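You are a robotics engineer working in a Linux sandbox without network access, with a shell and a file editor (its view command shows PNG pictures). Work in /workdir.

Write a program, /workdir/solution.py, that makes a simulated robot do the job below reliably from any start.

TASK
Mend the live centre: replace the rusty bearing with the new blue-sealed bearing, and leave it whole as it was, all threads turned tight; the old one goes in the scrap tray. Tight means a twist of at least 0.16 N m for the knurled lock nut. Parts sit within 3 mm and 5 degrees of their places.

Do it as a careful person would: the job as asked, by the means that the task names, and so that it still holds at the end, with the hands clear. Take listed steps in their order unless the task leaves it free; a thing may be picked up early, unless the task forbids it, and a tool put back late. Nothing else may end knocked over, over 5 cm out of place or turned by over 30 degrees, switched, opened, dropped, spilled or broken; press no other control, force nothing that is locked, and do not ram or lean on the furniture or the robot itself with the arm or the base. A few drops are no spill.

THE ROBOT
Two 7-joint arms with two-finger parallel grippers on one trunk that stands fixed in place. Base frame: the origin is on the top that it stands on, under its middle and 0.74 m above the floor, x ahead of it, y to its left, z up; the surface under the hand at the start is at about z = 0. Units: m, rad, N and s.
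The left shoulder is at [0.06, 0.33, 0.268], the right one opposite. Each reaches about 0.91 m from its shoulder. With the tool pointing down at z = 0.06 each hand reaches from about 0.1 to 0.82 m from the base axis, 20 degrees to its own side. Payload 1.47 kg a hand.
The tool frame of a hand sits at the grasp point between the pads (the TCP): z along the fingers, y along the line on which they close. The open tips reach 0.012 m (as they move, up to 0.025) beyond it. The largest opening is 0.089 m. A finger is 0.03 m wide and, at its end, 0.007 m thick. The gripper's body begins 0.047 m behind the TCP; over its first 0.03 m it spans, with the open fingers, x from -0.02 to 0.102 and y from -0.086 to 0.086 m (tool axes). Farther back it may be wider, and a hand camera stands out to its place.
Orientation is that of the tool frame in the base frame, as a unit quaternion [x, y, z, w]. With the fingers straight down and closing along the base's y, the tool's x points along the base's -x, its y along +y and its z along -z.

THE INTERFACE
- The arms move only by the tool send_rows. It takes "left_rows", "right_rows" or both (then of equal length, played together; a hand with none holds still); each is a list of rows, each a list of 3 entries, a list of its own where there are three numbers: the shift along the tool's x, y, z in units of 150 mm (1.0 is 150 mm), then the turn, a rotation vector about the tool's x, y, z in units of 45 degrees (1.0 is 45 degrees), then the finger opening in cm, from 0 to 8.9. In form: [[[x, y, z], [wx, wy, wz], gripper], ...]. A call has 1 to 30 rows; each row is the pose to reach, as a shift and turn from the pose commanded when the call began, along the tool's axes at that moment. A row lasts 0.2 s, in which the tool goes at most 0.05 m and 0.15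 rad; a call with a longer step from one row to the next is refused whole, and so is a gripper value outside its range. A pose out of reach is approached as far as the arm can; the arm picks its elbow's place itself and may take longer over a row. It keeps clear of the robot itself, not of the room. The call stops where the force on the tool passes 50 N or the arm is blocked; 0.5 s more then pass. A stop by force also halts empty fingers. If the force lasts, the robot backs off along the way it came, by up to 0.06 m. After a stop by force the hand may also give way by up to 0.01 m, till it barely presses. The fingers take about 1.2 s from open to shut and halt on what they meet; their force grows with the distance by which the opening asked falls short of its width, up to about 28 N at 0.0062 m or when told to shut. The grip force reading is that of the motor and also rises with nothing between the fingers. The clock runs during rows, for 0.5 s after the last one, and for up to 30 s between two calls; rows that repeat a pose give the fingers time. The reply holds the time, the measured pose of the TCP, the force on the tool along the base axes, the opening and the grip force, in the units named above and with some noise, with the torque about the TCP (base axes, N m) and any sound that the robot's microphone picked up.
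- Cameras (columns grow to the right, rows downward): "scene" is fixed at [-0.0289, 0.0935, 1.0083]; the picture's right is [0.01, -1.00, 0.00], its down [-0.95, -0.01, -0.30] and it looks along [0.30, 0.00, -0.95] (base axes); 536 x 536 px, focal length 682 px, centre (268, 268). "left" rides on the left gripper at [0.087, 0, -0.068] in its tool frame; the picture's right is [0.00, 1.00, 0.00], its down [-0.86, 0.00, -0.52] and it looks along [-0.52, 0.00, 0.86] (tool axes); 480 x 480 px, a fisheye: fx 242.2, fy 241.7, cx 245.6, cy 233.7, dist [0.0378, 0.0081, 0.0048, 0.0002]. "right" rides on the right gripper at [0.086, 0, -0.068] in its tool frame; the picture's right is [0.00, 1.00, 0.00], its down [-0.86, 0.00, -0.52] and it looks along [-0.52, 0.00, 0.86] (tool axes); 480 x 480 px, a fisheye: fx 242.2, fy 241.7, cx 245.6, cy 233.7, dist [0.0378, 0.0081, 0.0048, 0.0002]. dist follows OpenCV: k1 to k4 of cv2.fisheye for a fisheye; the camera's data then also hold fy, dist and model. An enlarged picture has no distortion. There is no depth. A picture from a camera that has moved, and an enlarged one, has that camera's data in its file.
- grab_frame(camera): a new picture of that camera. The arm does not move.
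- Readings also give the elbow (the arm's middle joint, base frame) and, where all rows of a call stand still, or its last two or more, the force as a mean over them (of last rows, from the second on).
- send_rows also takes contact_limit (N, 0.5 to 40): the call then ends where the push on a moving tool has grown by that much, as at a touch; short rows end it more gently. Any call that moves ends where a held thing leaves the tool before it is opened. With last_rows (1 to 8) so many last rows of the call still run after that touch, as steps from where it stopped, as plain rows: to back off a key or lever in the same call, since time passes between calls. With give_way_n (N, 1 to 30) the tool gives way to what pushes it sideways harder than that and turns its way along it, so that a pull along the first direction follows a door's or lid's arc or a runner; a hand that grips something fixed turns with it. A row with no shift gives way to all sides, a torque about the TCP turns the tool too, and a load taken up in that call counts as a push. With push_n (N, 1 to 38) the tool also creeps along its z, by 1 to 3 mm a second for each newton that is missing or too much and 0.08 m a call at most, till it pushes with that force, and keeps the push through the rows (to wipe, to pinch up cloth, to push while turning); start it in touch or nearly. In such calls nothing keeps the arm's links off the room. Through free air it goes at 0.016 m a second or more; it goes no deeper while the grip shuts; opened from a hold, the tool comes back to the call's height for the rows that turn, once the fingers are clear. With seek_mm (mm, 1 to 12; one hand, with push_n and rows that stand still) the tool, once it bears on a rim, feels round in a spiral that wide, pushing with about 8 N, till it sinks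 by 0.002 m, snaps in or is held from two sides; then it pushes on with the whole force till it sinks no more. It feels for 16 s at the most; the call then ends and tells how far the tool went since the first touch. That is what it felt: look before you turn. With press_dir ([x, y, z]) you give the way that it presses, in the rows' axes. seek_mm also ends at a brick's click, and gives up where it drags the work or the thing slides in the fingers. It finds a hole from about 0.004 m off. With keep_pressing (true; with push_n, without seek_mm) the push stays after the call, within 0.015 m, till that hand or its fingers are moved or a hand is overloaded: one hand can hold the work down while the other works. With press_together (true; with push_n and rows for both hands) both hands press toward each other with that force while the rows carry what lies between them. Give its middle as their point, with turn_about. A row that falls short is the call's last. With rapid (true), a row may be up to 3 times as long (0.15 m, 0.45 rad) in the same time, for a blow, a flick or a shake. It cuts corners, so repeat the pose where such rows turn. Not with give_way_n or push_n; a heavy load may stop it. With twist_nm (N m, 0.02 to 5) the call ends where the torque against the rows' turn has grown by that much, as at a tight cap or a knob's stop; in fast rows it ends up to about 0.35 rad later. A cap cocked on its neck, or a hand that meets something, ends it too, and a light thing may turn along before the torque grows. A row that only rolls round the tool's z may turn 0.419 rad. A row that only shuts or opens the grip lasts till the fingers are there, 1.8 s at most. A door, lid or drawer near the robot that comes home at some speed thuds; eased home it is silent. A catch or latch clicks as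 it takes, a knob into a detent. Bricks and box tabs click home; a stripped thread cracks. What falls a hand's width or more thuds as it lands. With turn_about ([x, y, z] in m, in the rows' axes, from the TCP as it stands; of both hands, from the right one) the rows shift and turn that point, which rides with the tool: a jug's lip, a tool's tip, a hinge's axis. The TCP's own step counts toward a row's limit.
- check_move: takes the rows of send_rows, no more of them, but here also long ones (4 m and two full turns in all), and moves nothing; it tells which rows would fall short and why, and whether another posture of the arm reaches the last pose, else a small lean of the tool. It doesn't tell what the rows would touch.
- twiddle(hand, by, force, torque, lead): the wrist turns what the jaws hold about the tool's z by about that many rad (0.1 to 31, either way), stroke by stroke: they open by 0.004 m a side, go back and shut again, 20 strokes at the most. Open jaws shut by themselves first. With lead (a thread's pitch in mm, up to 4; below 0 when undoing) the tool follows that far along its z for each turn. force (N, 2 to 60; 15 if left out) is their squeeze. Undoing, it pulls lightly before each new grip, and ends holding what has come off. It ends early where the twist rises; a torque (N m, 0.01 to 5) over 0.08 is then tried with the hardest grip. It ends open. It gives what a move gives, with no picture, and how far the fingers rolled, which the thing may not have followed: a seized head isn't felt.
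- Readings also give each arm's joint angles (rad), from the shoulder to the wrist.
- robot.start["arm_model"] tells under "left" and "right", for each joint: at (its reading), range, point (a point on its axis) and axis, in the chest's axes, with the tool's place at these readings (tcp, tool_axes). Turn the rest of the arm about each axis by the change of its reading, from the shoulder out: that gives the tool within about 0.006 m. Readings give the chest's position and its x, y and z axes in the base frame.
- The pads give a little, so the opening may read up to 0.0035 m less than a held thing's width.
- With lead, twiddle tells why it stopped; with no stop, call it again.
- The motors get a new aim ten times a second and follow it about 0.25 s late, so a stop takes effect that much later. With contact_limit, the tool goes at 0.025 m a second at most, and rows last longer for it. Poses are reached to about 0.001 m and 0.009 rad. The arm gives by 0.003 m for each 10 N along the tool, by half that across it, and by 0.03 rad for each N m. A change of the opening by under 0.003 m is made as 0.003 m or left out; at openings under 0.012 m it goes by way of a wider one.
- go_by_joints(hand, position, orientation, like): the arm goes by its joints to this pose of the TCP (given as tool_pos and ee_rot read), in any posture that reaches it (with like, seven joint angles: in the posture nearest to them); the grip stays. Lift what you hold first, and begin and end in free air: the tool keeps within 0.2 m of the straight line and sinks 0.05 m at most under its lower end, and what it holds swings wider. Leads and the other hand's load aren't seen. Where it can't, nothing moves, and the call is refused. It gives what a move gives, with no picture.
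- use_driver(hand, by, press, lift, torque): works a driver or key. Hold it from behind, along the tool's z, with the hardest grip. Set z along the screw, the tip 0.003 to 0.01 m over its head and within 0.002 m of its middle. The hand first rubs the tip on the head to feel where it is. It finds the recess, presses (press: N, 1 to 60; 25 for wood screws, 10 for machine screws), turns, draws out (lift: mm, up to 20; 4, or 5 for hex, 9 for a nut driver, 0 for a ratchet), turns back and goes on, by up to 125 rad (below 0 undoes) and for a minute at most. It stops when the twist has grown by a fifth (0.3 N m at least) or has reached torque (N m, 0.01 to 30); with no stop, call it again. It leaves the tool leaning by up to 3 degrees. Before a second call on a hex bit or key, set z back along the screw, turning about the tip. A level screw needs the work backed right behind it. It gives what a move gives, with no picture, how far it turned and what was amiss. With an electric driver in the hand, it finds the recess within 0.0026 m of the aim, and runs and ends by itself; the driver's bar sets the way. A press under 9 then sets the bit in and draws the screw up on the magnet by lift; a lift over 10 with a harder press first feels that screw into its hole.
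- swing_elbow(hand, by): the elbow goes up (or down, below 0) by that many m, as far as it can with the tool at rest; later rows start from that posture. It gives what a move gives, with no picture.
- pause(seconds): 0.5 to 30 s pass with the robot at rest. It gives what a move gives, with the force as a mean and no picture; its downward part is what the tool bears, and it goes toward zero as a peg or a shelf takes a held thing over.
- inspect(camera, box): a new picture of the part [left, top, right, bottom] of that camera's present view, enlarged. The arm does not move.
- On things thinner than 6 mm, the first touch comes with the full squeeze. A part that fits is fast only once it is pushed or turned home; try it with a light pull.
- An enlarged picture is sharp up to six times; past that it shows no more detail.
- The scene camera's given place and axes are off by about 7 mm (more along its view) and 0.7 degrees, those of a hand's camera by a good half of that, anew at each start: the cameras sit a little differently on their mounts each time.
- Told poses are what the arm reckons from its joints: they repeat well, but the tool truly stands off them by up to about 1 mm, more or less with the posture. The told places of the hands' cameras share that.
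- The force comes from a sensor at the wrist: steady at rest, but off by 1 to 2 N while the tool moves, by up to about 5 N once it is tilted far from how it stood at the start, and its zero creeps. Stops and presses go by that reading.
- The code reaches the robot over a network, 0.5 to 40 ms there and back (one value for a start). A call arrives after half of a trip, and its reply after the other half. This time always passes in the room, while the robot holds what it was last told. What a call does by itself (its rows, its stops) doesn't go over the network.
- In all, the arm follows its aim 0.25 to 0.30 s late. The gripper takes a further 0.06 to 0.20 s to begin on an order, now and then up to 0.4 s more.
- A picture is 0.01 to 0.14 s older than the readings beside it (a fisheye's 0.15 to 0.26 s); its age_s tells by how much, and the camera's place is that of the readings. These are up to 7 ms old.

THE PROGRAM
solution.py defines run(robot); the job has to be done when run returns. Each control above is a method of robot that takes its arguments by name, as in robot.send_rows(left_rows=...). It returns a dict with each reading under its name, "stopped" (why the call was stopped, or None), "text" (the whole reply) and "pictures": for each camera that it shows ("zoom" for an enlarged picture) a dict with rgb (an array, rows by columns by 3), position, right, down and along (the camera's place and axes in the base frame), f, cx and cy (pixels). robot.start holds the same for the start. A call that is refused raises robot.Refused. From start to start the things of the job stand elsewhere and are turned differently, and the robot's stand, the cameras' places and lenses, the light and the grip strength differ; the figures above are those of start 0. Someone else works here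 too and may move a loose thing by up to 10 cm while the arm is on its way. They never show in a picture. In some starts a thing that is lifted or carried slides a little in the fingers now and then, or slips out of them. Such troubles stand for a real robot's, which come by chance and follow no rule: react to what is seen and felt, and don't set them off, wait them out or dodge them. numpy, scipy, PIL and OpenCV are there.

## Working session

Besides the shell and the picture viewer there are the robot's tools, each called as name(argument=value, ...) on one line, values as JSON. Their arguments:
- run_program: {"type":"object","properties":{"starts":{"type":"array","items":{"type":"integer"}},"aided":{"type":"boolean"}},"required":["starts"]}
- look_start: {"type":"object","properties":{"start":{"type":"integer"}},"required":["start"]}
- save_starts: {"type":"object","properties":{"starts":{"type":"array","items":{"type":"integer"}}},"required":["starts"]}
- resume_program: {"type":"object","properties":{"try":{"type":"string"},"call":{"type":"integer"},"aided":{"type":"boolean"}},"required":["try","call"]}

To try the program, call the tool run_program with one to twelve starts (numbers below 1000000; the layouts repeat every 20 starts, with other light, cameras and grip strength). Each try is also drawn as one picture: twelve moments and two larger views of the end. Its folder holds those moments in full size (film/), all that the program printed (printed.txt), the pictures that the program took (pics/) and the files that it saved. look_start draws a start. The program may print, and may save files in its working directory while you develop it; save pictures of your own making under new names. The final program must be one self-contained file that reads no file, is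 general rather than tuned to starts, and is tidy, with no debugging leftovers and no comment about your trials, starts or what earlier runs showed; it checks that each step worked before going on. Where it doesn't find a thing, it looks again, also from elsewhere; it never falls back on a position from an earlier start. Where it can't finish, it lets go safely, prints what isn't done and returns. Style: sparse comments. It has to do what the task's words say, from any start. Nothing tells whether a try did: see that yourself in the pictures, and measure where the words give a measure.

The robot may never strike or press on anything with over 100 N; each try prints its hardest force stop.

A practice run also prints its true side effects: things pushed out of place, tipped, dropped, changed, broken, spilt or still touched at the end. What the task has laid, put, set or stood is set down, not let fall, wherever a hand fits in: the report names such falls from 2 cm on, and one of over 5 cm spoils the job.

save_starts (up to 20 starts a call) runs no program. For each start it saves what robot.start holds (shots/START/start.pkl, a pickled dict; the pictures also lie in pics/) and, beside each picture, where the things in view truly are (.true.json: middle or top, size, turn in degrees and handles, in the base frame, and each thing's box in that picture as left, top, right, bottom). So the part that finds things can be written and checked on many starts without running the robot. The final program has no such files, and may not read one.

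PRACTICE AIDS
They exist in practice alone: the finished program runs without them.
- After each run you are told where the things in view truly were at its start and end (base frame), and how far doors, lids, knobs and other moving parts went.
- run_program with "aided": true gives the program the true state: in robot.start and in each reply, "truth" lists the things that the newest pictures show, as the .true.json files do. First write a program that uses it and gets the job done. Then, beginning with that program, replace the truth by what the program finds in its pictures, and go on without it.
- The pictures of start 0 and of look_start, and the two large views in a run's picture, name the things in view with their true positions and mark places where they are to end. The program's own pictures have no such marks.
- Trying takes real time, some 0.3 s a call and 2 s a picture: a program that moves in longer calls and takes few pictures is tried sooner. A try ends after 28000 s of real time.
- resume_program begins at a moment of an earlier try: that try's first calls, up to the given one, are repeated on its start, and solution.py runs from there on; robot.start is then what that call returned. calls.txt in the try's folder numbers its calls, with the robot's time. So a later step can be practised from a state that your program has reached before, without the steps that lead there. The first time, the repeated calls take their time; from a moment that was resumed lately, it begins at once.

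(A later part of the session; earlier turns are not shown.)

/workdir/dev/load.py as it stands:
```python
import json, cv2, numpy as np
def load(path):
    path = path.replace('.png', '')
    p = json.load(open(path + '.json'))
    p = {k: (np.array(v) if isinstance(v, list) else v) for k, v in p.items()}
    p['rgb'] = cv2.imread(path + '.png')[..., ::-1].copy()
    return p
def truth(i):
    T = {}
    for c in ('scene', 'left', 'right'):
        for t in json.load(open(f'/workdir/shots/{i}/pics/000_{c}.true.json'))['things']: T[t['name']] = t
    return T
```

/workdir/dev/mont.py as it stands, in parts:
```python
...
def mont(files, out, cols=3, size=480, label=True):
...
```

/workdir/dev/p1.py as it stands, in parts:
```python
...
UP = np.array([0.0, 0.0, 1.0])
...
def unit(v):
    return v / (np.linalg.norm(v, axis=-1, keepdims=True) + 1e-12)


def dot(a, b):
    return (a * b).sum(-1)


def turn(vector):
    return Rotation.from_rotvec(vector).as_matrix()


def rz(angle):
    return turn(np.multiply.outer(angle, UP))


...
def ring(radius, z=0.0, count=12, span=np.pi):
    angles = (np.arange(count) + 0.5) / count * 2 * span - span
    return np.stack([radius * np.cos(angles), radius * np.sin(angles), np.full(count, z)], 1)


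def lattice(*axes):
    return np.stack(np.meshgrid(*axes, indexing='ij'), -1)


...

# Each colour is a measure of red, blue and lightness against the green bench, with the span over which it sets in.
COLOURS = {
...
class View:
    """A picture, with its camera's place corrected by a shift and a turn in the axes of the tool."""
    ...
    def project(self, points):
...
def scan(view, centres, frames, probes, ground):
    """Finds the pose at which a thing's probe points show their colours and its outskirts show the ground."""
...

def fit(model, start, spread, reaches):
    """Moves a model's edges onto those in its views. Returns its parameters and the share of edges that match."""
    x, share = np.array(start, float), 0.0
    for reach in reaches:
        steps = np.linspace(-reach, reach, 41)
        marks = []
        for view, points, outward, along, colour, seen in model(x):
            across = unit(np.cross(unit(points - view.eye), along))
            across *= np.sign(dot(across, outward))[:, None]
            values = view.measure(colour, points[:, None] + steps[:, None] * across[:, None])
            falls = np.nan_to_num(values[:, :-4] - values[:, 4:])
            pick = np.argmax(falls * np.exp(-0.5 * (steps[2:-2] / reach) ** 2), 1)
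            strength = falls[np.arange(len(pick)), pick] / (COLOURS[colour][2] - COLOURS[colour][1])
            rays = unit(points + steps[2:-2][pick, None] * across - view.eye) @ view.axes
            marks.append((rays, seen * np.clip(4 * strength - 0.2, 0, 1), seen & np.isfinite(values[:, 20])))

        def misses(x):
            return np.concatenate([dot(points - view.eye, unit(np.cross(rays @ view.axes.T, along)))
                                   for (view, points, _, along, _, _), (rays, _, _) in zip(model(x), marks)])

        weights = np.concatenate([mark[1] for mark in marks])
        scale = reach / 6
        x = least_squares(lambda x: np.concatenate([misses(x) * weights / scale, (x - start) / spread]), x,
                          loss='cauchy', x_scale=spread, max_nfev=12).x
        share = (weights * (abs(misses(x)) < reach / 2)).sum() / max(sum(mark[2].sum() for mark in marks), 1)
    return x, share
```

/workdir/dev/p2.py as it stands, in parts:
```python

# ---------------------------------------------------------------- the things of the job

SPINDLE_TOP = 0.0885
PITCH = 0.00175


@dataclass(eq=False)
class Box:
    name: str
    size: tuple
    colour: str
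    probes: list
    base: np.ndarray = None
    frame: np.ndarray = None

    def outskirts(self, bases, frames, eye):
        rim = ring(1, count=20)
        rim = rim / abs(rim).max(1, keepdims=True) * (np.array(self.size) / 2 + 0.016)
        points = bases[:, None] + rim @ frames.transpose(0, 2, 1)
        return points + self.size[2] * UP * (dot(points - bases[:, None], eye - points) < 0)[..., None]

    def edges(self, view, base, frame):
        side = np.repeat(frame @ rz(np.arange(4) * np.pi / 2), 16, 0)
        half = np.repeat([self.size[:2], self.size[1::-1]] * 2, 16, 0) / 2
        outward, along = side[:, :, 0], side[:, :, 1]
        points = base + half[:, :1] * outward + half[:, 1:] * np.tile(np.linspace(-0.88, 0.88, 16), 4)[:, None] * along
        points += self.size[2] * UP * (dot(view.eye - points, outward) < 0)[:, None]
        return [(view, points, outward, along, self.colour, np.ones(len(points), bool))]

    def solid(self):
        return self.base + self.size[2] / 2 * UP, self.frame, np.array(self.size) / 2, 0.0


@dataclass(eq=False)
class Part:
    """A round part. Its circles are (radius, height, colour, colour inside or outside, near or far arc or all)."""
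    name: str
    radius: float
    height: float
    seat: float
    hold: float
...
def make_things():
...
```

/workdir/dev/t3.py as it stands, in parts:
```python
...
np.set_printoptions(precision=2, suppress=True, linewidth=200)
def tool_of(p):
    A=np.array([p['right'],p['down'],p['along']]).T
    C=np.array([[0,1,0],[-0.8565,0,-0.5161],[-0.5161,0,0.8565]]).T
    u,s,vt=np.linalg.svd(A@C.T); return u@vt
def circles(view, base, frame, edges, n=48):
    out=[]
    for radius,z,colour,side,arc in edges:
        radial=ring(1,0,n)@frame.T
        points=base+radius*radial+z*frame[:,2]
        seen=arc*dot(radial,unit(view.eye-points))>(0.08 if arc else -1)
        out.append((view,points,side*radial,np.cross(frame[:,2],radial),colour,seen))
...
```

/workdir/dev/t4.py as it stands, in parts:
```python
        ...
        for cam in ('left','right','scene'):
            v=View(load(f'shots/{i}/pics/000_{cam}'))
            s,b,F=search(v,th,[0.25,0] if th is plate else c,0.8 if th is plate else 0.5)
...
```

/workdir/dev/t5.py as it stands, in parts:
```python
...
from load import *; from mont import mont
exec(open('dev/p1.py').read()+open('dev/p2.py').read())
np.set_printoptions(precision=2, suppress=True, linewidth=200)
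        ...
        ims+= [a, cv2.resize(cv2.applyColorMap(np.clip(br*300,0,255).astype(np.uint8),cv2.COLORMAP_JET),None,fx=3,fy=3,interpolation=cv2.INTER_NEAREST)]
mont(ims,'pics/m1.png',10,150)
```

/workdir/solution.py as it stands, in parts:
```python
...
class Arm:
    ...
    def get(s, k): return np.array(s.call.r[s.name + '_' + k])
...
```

```bash
cd /workdir; cat > dev/t6.py <<'E'
import sys,time,glob; sys.path.insert(0,'dev')
from load import *; from mont import mont
exec(open('dev/p1.py').read()+open('dev/p2.py').read())
np.set_printoptions(precision=3, suppress=True, linewidth=200)
plate,tray,cone,nut,red,spacer,rusty,blue=make_things()
def search(view,thing,centre,reach):
    o=np.arange(-reach,reach,0.0025)
    bases=lattice(centre[0]+o,centre[1]+o,[0.]).reshape(-1,3)
    d=view.eye-bases; frames=rz(np.arctan2(d[:,1],d[:,0]))
    return scan(view,bases,frames,(thing.probes,thing.outskirts),'bench')
ims=[]
for f in ['runs/004_start3/pics/%s_left'%n for n in ('092','102','122','14736','14740','14759')]+['runs/005_start12/pics/%s_right'%n for n in ('029','034','004')]:
    v=View(load(f)); im=cv2.resize(v.picture['rgb'][...,::-1],None,fx=1.1,fy=1.1)
    for th in (cone,nut,red,spacer,rusty,blue):
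        s,b,F=search(v,th,v.eye,0.4)
        if b is not None:
            u=(v.project(b+UP*th.height)*1.1).astype(int); cv2.circle(im,tuple(u),3,(0,0,255),-1); cv2.putText(im,'%s %.2f'%(th.name[:4],s),tuple(u),0,0.5,(0,255,255),1)
    ims.append(im)
mont(ims,'pics/m1.png',3,528)
E
python3 dev/t6.py
```

```text
(no output)
```

View /workdir/pics/m1.png

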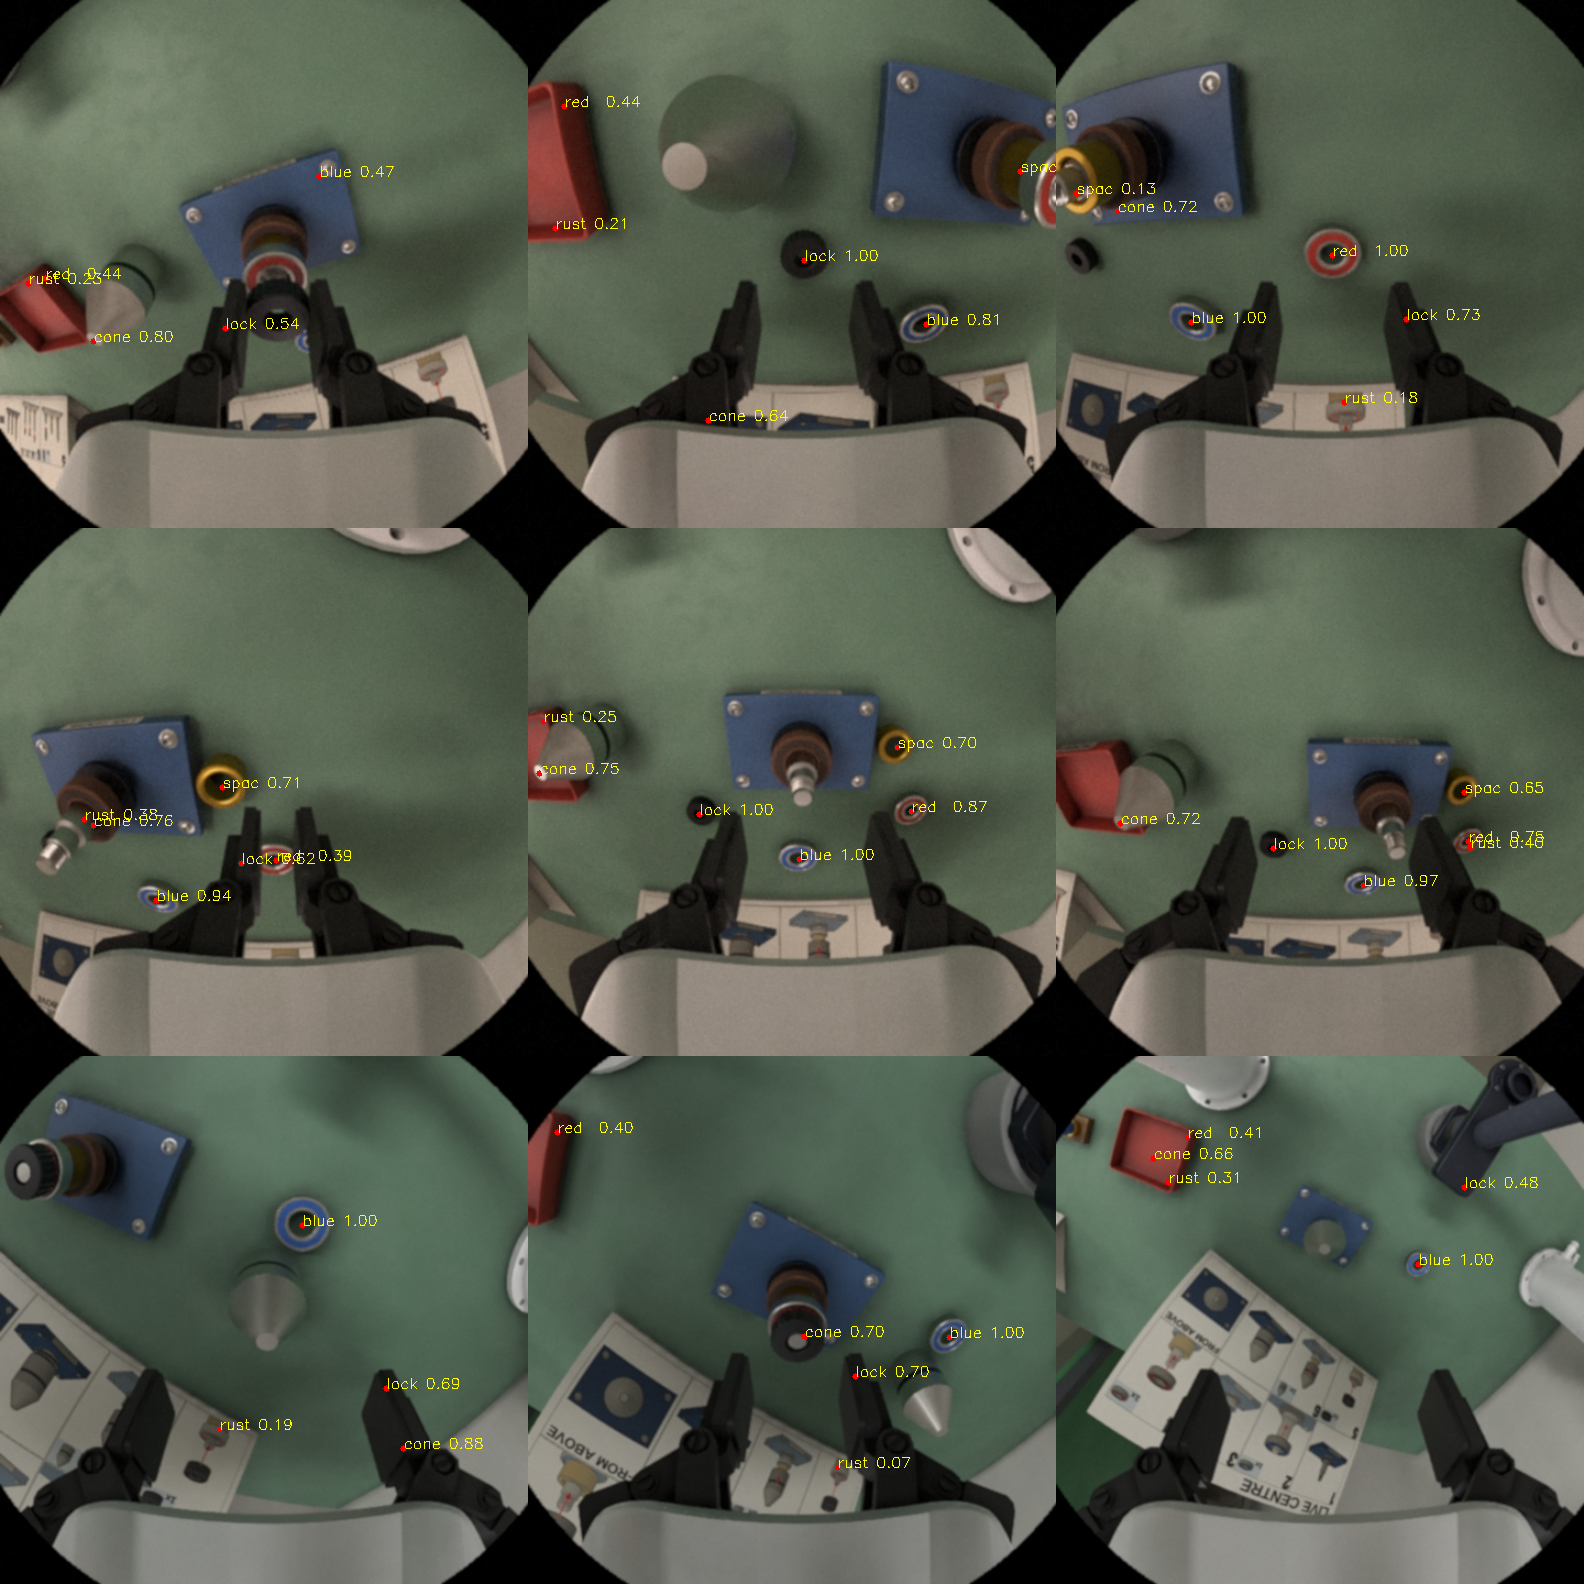

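```bash
cd /workdir; python3 - <<'E'
s=open('dev/p1.py').read()
a=s.index('# Each colour'); b=s.index('def fit(')
s=s[:a]+'''# A colour is a measure of red, blue, lightness and local contrast, taken against the green bench, and the span over
# which it sets in.
COLOURS = {
    'bench': (lambda r, b, v, c: -np.hypot(r, b) + np.minimum(v + 1.5, 0), -0.15, -0.09),
    'blue': (lambda r, b, v, c: b - r, 0.1, 0.28),
    'not-blue': (lambda r, b, v, c: r - b, -0.4, -0.2),
    'red': (lambda r, b, v, c: r + np.minimum(b, 0), 0.35, 0.55),
    'not-red': (lambda r, b, v, c: -r, -0.65, -0.45),
    'brass': (lambda r, b, v, c: -b, 0.2, 0.45),
    'rust': (lambda r, b, v, c: np.minimum(r - b, 0.95 - r + b), 0.15, 0.3),
    'grey': (lambda r, b, v, c: r + b, 0.08, 0.22),
    'steel': (lambda r, b, v, c: -np.hypot(r - 0.22, b - 0.14) + np.minimum(v + 0.6, 0), -0.2, -0.13),
    'dark': (lambda r, b, v, c: -v, 0.5, 0.85),
    'line': (lambda r, b, v, c: -c, 0.04, 0.16),
}


class View:
    """A picture, with its camera's place corrected by a shift and a turn in the axes of the tool that carries it."""

    def __init__(self, picture, tool=(np.full(3, 9.0), np.eye(3)), mount=np.zeros(6), bench=None):
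        logs = np.log(cv2.GaussianBlur(picture['rgb'].astype(np.float32), (0, 0), 0.7) + 8)
        tint = np.dstack([logs[..., 0] - logs[..., 1], logs[..., 2] - logs[..., 1], logs[..., 1]])
        if bench is None:
            green = (tint[..., 0] < -0.08) & (tint[..., 0] + tint[..., 1] < -0.2) & (tint[..., 1] < -0.03)
            green &= tint[..., 2] > 3.5
            bench = np.median(tint[green], 0) if green.sum() > 300 else np.array([-0.17, -0.17, 4.9])
        self.picture, self.tool, self.bench = picture, tool, bench
        self.tint = [*np.moveaxis(tint - bench, -1, 0), tint[..., 2] - cv2.GaussianBlur(tint[..., 2], (0, 0), 4)]
        self.layers = {}
        self.remount(mount)

    def remount(self, mount):
        told = np.array([self.picture[k] for k in ('right', 'down', 'along')]).T
        self.eye = np.array(self.picture['position']) + self.tool[1] @ mount[:3]
        self.axes = turn(self.tool[1] @ mount[3:]) @ told

    def project(self, points):
        x, y, z = np.moveaxis((points - self.eye) @ self.axes, -1, 0)
        lens = self.picture
        if lens.get('model') == 'fisheye':
            off = np.hypot(x, y) + 1e-12
            angle = np.minimum(np.arctan2(off, z), 1.6)
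            scale = angle * np.polyval([*lens['dist'][::-1], 1], angle ** 2) / off
        else:
            scale = 1 / np.maximum(z, 1e-4)
        return np.stack([lens['cx'] + lens['f'] * scale * x, lens['cy'] + lens.get('fy', lens['f']) * scale * y], -1)

    def behind_hand(self, points):
        eye, local = (self.eye - self.tool[0]) @ self.tool[1], (points - self.tool[0]) @ self.tool[1]
        crossing = eye + (local - eye) * (eye[0] - 0.015) / (eye[0] - local[..., :1] + 1e-9)
        return (local[..., 0] < 0.015) & (abs(crossing[..., 1]) < 0.08) & (abs(crossing[..., 2] + 0.04) < 0.066)

    def measure(self, colour, points):
        if colour not in self.layers:
            self.layers[colour] = COLOURS[colour][0](*self.tint)
        column, row = np.moveaxis(self.project(points) - 0.5, -1, 0)
        return map_coordinates(self.layers[colour], [row, column], order=1, cval=np.nan)

    def shows(self, colours, points):
        """How surely, from 0 to 1, the points appear in one of the colours."""
        sure = 0.0
        for colour in colours.split():
            _, low, high = COLOURS[colour]
            sure = np.fmax(sure, (self.measure(colour, points) - low) / (high - low))
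        return np.minimum(sure, 1)


def scan(view, thing, bases, frames):
    """Of the given poses, the one at which the thing's probe points show their colours best: score, base, frame."""
    colour, points = thing.probes[0]
    rough = view.shows(colour, bases[:, None] + points[::4] @ frames.transpose(0, 2, 1)).mean(1)
    keep = (rough > 0.3) & ~view.behind_hand(bases + thing.height * frames[:, :, 2])
    score = np.ones(len(bases))
    for colour, points in thing.probes:
        bases, frames, score = bases[keep], frames[keep], score[keep]
        score = score * view.shows(colour, bases[:, None] + points @ frames.transpose(0, 2, 1)).mean(1)
        keep = score > 0.15
    if not keep.any():
        return 0.0, None, None
    score = score * view.shows(thing.ground, thing.outskirts(bases, frames, view.eye)).mean(1)
    best = np.argmax(score)
    close = (score > score[best] - 0.03) & (np.linalg.norm(bases - bases[best], axis=1) < 0.02)
    return score[best], bases[close].mean(0), frames[best]


'''+s[b:]
open('dev/p1.py','w').write(s)
open('dev/p2.py','w').write('''

# ---------------------------------------------------------------- the things of the job

SPINDLE_TOP = 0.0885
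PITCH = 0.00175


@dataclass(eq=False)
class Box:
    name: str
    half: np.ndarray
    height: float
    colour: str
    probes: list
    ground: str = 'bench'
    base: np.ndarray = None
    frame: np.ndarray = None

    def outskirts(self, bases, frames, eye):
        rim = ring(1, count=20)
        rim = rim / abs(rim).max(1, keepdims=True) * [*self.half + 0.016, 0]
        points = bases[:, None] + rim @ frames.transpose(0, 2, 1)
        return points + self.height * UP * (dot(points - bases[:, None], eye - points) < 0)[..., None]

    def edges(self, view, base, frame):
        side = np.repeat(frame @ rz(np.arange(4) * np.pi / 2), 16, 0)
        half = np.repeat([self.half, self.half[::-1]] * 2, 16, 0)
        outward, along = side[:, :, 0], side[:, :, 1]
        points = base + half[:, :1] * outward + half[:, 1:] * np.tile(np.linspace(-0.88, 0.88, 16), 4)[:, None] * along
        points += self.height * UP * (dot(view.eye - points, outward) < 0)[:, None]
        return [(view, points, outward, along, self.colour, np.ones(len(points), bool))]

    def solid(self):
        return self.base + self.height / 2 * UP, self.frame, np.array([*self.half, self.height / 2]), 0.0


@dataclass(eq=False)
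class Part:
    """A round part. Its circles are (radius, height, colour, colour inside or outside, near or far arc or all)."""
    name: str
    radius: float
    height: float
    seat: float
    hold: float
    circles: list
    probes: list
    ground: str = 'bench blue red'
    base: np.ndarray = None
    frame: np.ndarray = None

    def middle(self):
        return self.base + self.height / 2 * self.frame[:, 2]

    def outskirts(self, bases, frames, eye):
        middles = bases + self.height / 2 * frames[:, :, 2]
        sight = unit(middles - eye)
        side = unit(np.cross(sight, [1.0, 0.0, 0.0]))
        halo = ring(np.hypot(self.radius, self.height / 2) + 0.006, count=16)
        return middles[:, None] + halo[:, :1] * side[:, None] + halo[:, 1:2] * np.cross(sight, side)[:, None]

    def edges(self, view, base, frame):
        radial = ring(1, count=48) @ frame.T
        found = []
        for radius, height, colour, side, arc in self.circles:
            points = base + radius * radial + height * frame[:, 2]
            seen = arc * dot(radial, unit(view.eye - points)) > (0.08 if arc else -1)
            found.append((view, points, side * radial, np.cross(frame[:, 2], radial), colour, seen))
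        return found

    def solid(self):
        return self.middle(), self.frame, np.array([0, 0, self.height / 2]), self.radius


def bearing(name, radius, height, seat, colour, inner, outer):
    circles = [(outer, height - 0.0003, colour, 1, 0), (inner, height - 0.0003, colour, -1, 0)]
    probes = [(colour, ring((inner + outer) / 2, height)), ('not-' + colour, ring(inner - 0.003, height, 6)),
              ('not-' + colour, ring(radius, height))]
    return Part(name, radius, height, seat, 0.0275, circles, probes)


def sleeve(name, radius, height, seat, hold, colour, bore, more=()):
    circles = [(radius, height - 0.0005, colour, 1, -1), (radius, 0.0005, colour, 1, 1),
               (bore, height - 0.0005, colour, -1, 1), (bore, 0.0005, colour, -1, -1), *more]
    wall = max((radius + bore) / 2, radius - 0.003)
    return Part(name, radius, height, seat, hold, circles,
                [(colour, np.vstack([ring(wall, height - 0.001), ring(wall, 0.002)]))])


def make_things():
    slab = lattice([-0.053, -0.035, -0.012, 0.012, 0.035, 0.053], [-0.035, -0.018, 0.0, 0.018, 0.035], [0.014])
    slab = slab.reshape(-1, 3)
    slab = slab[(np.hypot(slab[:, 0], slab[:, 1]) > 0.033) & (abs(slab[:, 0] * slab[:, 1]) < 0.0015)]
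    plate = Box('plate', np.array([0.06, 0.0415]), 0.014, 'blue', [('blue', slab)])
    tub = lattice([-0.058, -0.03, 0, 0.03, 0.058], [-0.043, -0.022, 0, 0.022, 0.043], [0.027]).reshape(-1, 3)
    tray = Box('scrap tray', np.array([0.065, 0.05]), 0.028, 'red', [('red', tub)])
    cone = Part('cone head', 0.026, 0.089, 0.032, 0.05,
                [(0.026, 0.054, 'grey', 1, 1), (0.026, 0.036, 'dark', -1, 1), (0.026, 0.031, 'dark', 1, 1),
                 (0.006, 0.089, 'grey', 1, -1)],
                [('steel', ring(0.004, 0.089, 8)), ('line', ring(0.026, 0.0335, 10, 0.9)),
                 ('steel bench', np.vstack([ring(0.012, 0.078, 6), ring(0.021, 0.062, 6)]))])
    nut = sleeve('lock nut', 0.0148, 0.013, 0.077, 0.0275, 'dark', 0.006,
                 [(0.0146, 0.013, 'grey', 1, 1), (0.0065, 0.013, 'grey', -1, -1)])
    red = bearing('red bearing', 0.0175, 0.011, 0.066, 'red', 0.01, 0.0153)
    spacer = sleeve('spacer', 0.015, 0.018, 0.048, 0.029, 'brass', 0.0103)
    rusty = sleeve('rusty bearing', 0.021, 0.012, 0.036, 0.0275, 'rust', 0.01)
    blue = bearing('blue bearing', 0.021, 0.012, 0.036, 'blue', 0.0125, 0.0183)
    return plate, tray, cone, nut, red, spacer, rusty, blue
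''')
s=open('dev/t4.py').read()
s=s.replace("scan(view,bases,frames,(thing.probes,thing.outskirts),'bench')","scan(view,thing,bases,frames)").replace("View(load(f'shots/{i}/pics/000_{cam}'))","mkview(f'shots/{i}/pics/000_{cam}')")
open('dev/t4.py','w').write(s)
s=open('dev/t6.py').read()
s=s.replace("scan(view,bases,frames,(thing.probes,thing.outskirts),'bench')","scan(view,thing,bases,frames)").replace("View(load(f))","mkview(f)")
open('dev/t6.py','w').write(s)
for f in ('dev/t4.py','dev/t6.py'):
    s=open(f).read().replace("np.set_printoptions","exec(open('dev/mk.py').read())\nnp.set_printoptions",1); open(f,'w').write(s)
open('dev/mk.py','w').write('''
def tool_of(p):
    A=np.array([p['right'],p['down'],p['along']]).T
    C=np.array([[0,1,0],[-0.8565,0,-0.5161],[-0.5161,0,0.8565]]).T
    u,s,vt=np.linalg.svd(A@C.T); R=u@vt
    return p['position']-R@np.array([0.0867,0,-0.068]),R
def mkview(f,**k):
    p=load(f)
    return View(p) if 'scene' in f else View(p,tool_of(p),**k)
''')
E
python3 dev/t6.py; python3 dev/t4.py | grep -v scrap
```

```text
0 plate        0.73 [-2.  0.] 89              0.71 [-2.  0.] 89              0.90 [18.  0.] 89              1.4s
0 blue bearing 1.00 [-1.7  1. ] 130           1.00 [ 2.  -0.2] -100          1.00 [19.5 -1.5] -162          0.3s
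1 plate        0.56 [-2.  4.] 89              0.61 [-2.  0.] 89              0.86 [-7.3 13.3] 89            1.3s
1 blue bearing 0.80 [3. 4.] 56                0.32 [158.6  17.1] -61         1.00 [-3.2 11.5] -118          0.3s
2 plate        0.72 [-8.  2.] 89              0.05 [ -13.3 -862. ] 0         0.18 [  76.8 -862. ] 19        1.2s
2 blue bearing 0.99 [-2.5 -3.5] 145           0.11 [ 142.5 -361. ] -71       0.46 [12.5 -3.5] -116          0.3s
3 plate        0.69 [-2.  4.] 89              0.67 [6. 0.] 89                0.89 [14.  0.] 89              1.2s
3 blue bearing 0.94 [-7.   4.5] 131           1.00 [0.5 0.8] -96             1.00 [14.3 -8. ] -170          0.3s
4 plate        0.54 [-7.7 -5.7] 89            0.63 [-2.  -5.3] 89            0.81 [ 2. -8.] 89              1.3s
4 blue bearing 0.91 [-9.5 -4.5] 57            0.30 [120.5 -97. ] -64         0.99 [ 3.  -0.7] -138          0.3s
5 plate        0.71 [ 0. -2.] 89              0.73 [-2.7  0.7] 80            0.92 [ -4. -10.] 89            1.3s
5 blue bearing 0.44 [  83. -154.] 32          0.98 [-8.2  8.8] -66           1.00 [ -1.2 -13.3] -108        0.3s
6 plate        0.66 [0. 2.] 89                0.70 [0.  1.2] 89              0.90 [0. 2.] 89                1.3s
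6 blue bearing 1.00 [-3.3  0.8] -127          0.98 [1.3 7.5] -93             1.00 [2.5 3.8] -153            0.3s
7 plate        0.72 [8. 2.] 89                0.59 [  0. -22.] 40            0.18 [  48.  -847.1] 40        1.3s
7 blue bearing 1.00 [3.3 1.5] -130            0.29 [ 207.  -338.5] -91       0.40 [-4.  1.] -101            0.3s
8 plate        0.82 [ 4. -2.] 89              0.32 [  5. -81.] 89            0.90 [ 8. -2.] 89              1.3s
8 blue bearing 1.00 [ 2. -3.] -36             0.25 [  83.7 -193.8] -80       1.00 [ 8.3 -4.2] -162          0.3s
9 plate        0.80 [-4. 10.] 89              0.49 [ -1.6 -22. ] 89          0.88 [ 20. -14.] 89            1.2s
9 blue bearing 0.26 [ 212.8 -242.3] -66       0.29 [ 219.5 -252.7] -92       1.00 [ 17.  -11.5] -156        0.3s
10 plate        0.69 [-4. -6.] 89              0.60 [-8.  2.] 89              0.79 [ 4. 10.] 89              1.2s
10 blue bearing 0.94 [-4.  -6.5] 164           0.33 [  70.2 -218.2] -91       1.00 [6.  7.3] 158             0.3s
11 plate        0.50 [10.  4.] 89              0.79 [ 3.3 -2.7] 89            0.68 [ -7.3 -48. ] 89          1.1s
11 blue bearing 1.00 [ 5.5 -4.5] 79            1.00 [ 5.5 -7. ] -103          0.30 [ -23.6 -217. ] -93       0.2s
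12 plate        0.89 [0. 2.] 89                0.60 [ 10. -18.] 40            0.82 [-8. -6.] 89              1.2s
12 blue bearing 1.00 [0.3 1.3] -62             0.30 [ -17.2 -146.2] -74       0.74 [-6. -5.] -162            0.3s
13 plate        0.77 [10.  0.] 89              0.60 [-2.  8.] 89              0.88 [-2. -8.] 89              1.2s
13 blue bearing 1.00 [8.8 5.5] 103             1.00 [-4.2  1.3] -56           1.00 [ -2.5 -13.2] -176        0.3s
14 plate        0.27 [ 677. -583.] 40          0.58 [ 9. -7.] 140             0.64 [-4.  1.] 130             1.0s
14 blue bearing 0.18 [ 437.9 -565.6] 103       0.30 [ 109.5 -263. ] -54       0.93 [-1.7  2. ] -66           0.3s
15 plate        0.71 [-8.  2.] 89              0.38 [ -1.3 -67.3] 89          0.61 [ -4. -10.] 89            1.2s
15 blue bearing 0.99 [-5.   2.3] -178          0.24 [ 168.5 -271. ] -81       1.00 [ 2.5 -6.5] 151           0.3s
16 plate        0.53 [6. 4.] 89                0.74 [6. 0.] 89                0.87 [ 2. -8.] 89              1.2s
16 blue bearing 1.00 [1.8 0.5] 98              1.00 [-0.7 -3.2] -84           1.00 [  0.5 -10.7] -142        0.3s
17 plate        0.72 [ 0. -6.] 89              0.41 [ 13.7 -35.7] 29          0.26 [ 21.3 -48.7] 140         1.2s
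17 blue bearing 1.00 [ 1.  -2.5] 134           0.29 [ 127.3 -205. ] -74       0.57 [-19.   11.3] -104        0.3s
18 plate        0.61 [-6. -4.] 89              0.81 [-2.  0.] 89              0.90 [14.  8.] 89              1.2s
18 blue bearing 1.00 [-6.7 -1.2] 53            0.93 [-5.  -0.7] -89           0.32 [  80.  -188.2] -158      0.3s
19 plate        0.72 [0. 2.] 89                0.55 [ 8. -2.] 89              0.18 [   9.1 -846. ] 100       1.3s
19 blue bearing 1.00 [4. 1.] -174              0.31 [  51.5 -287.7] -92       0.17 [  47.7 -698.6] 178       0.3s
```

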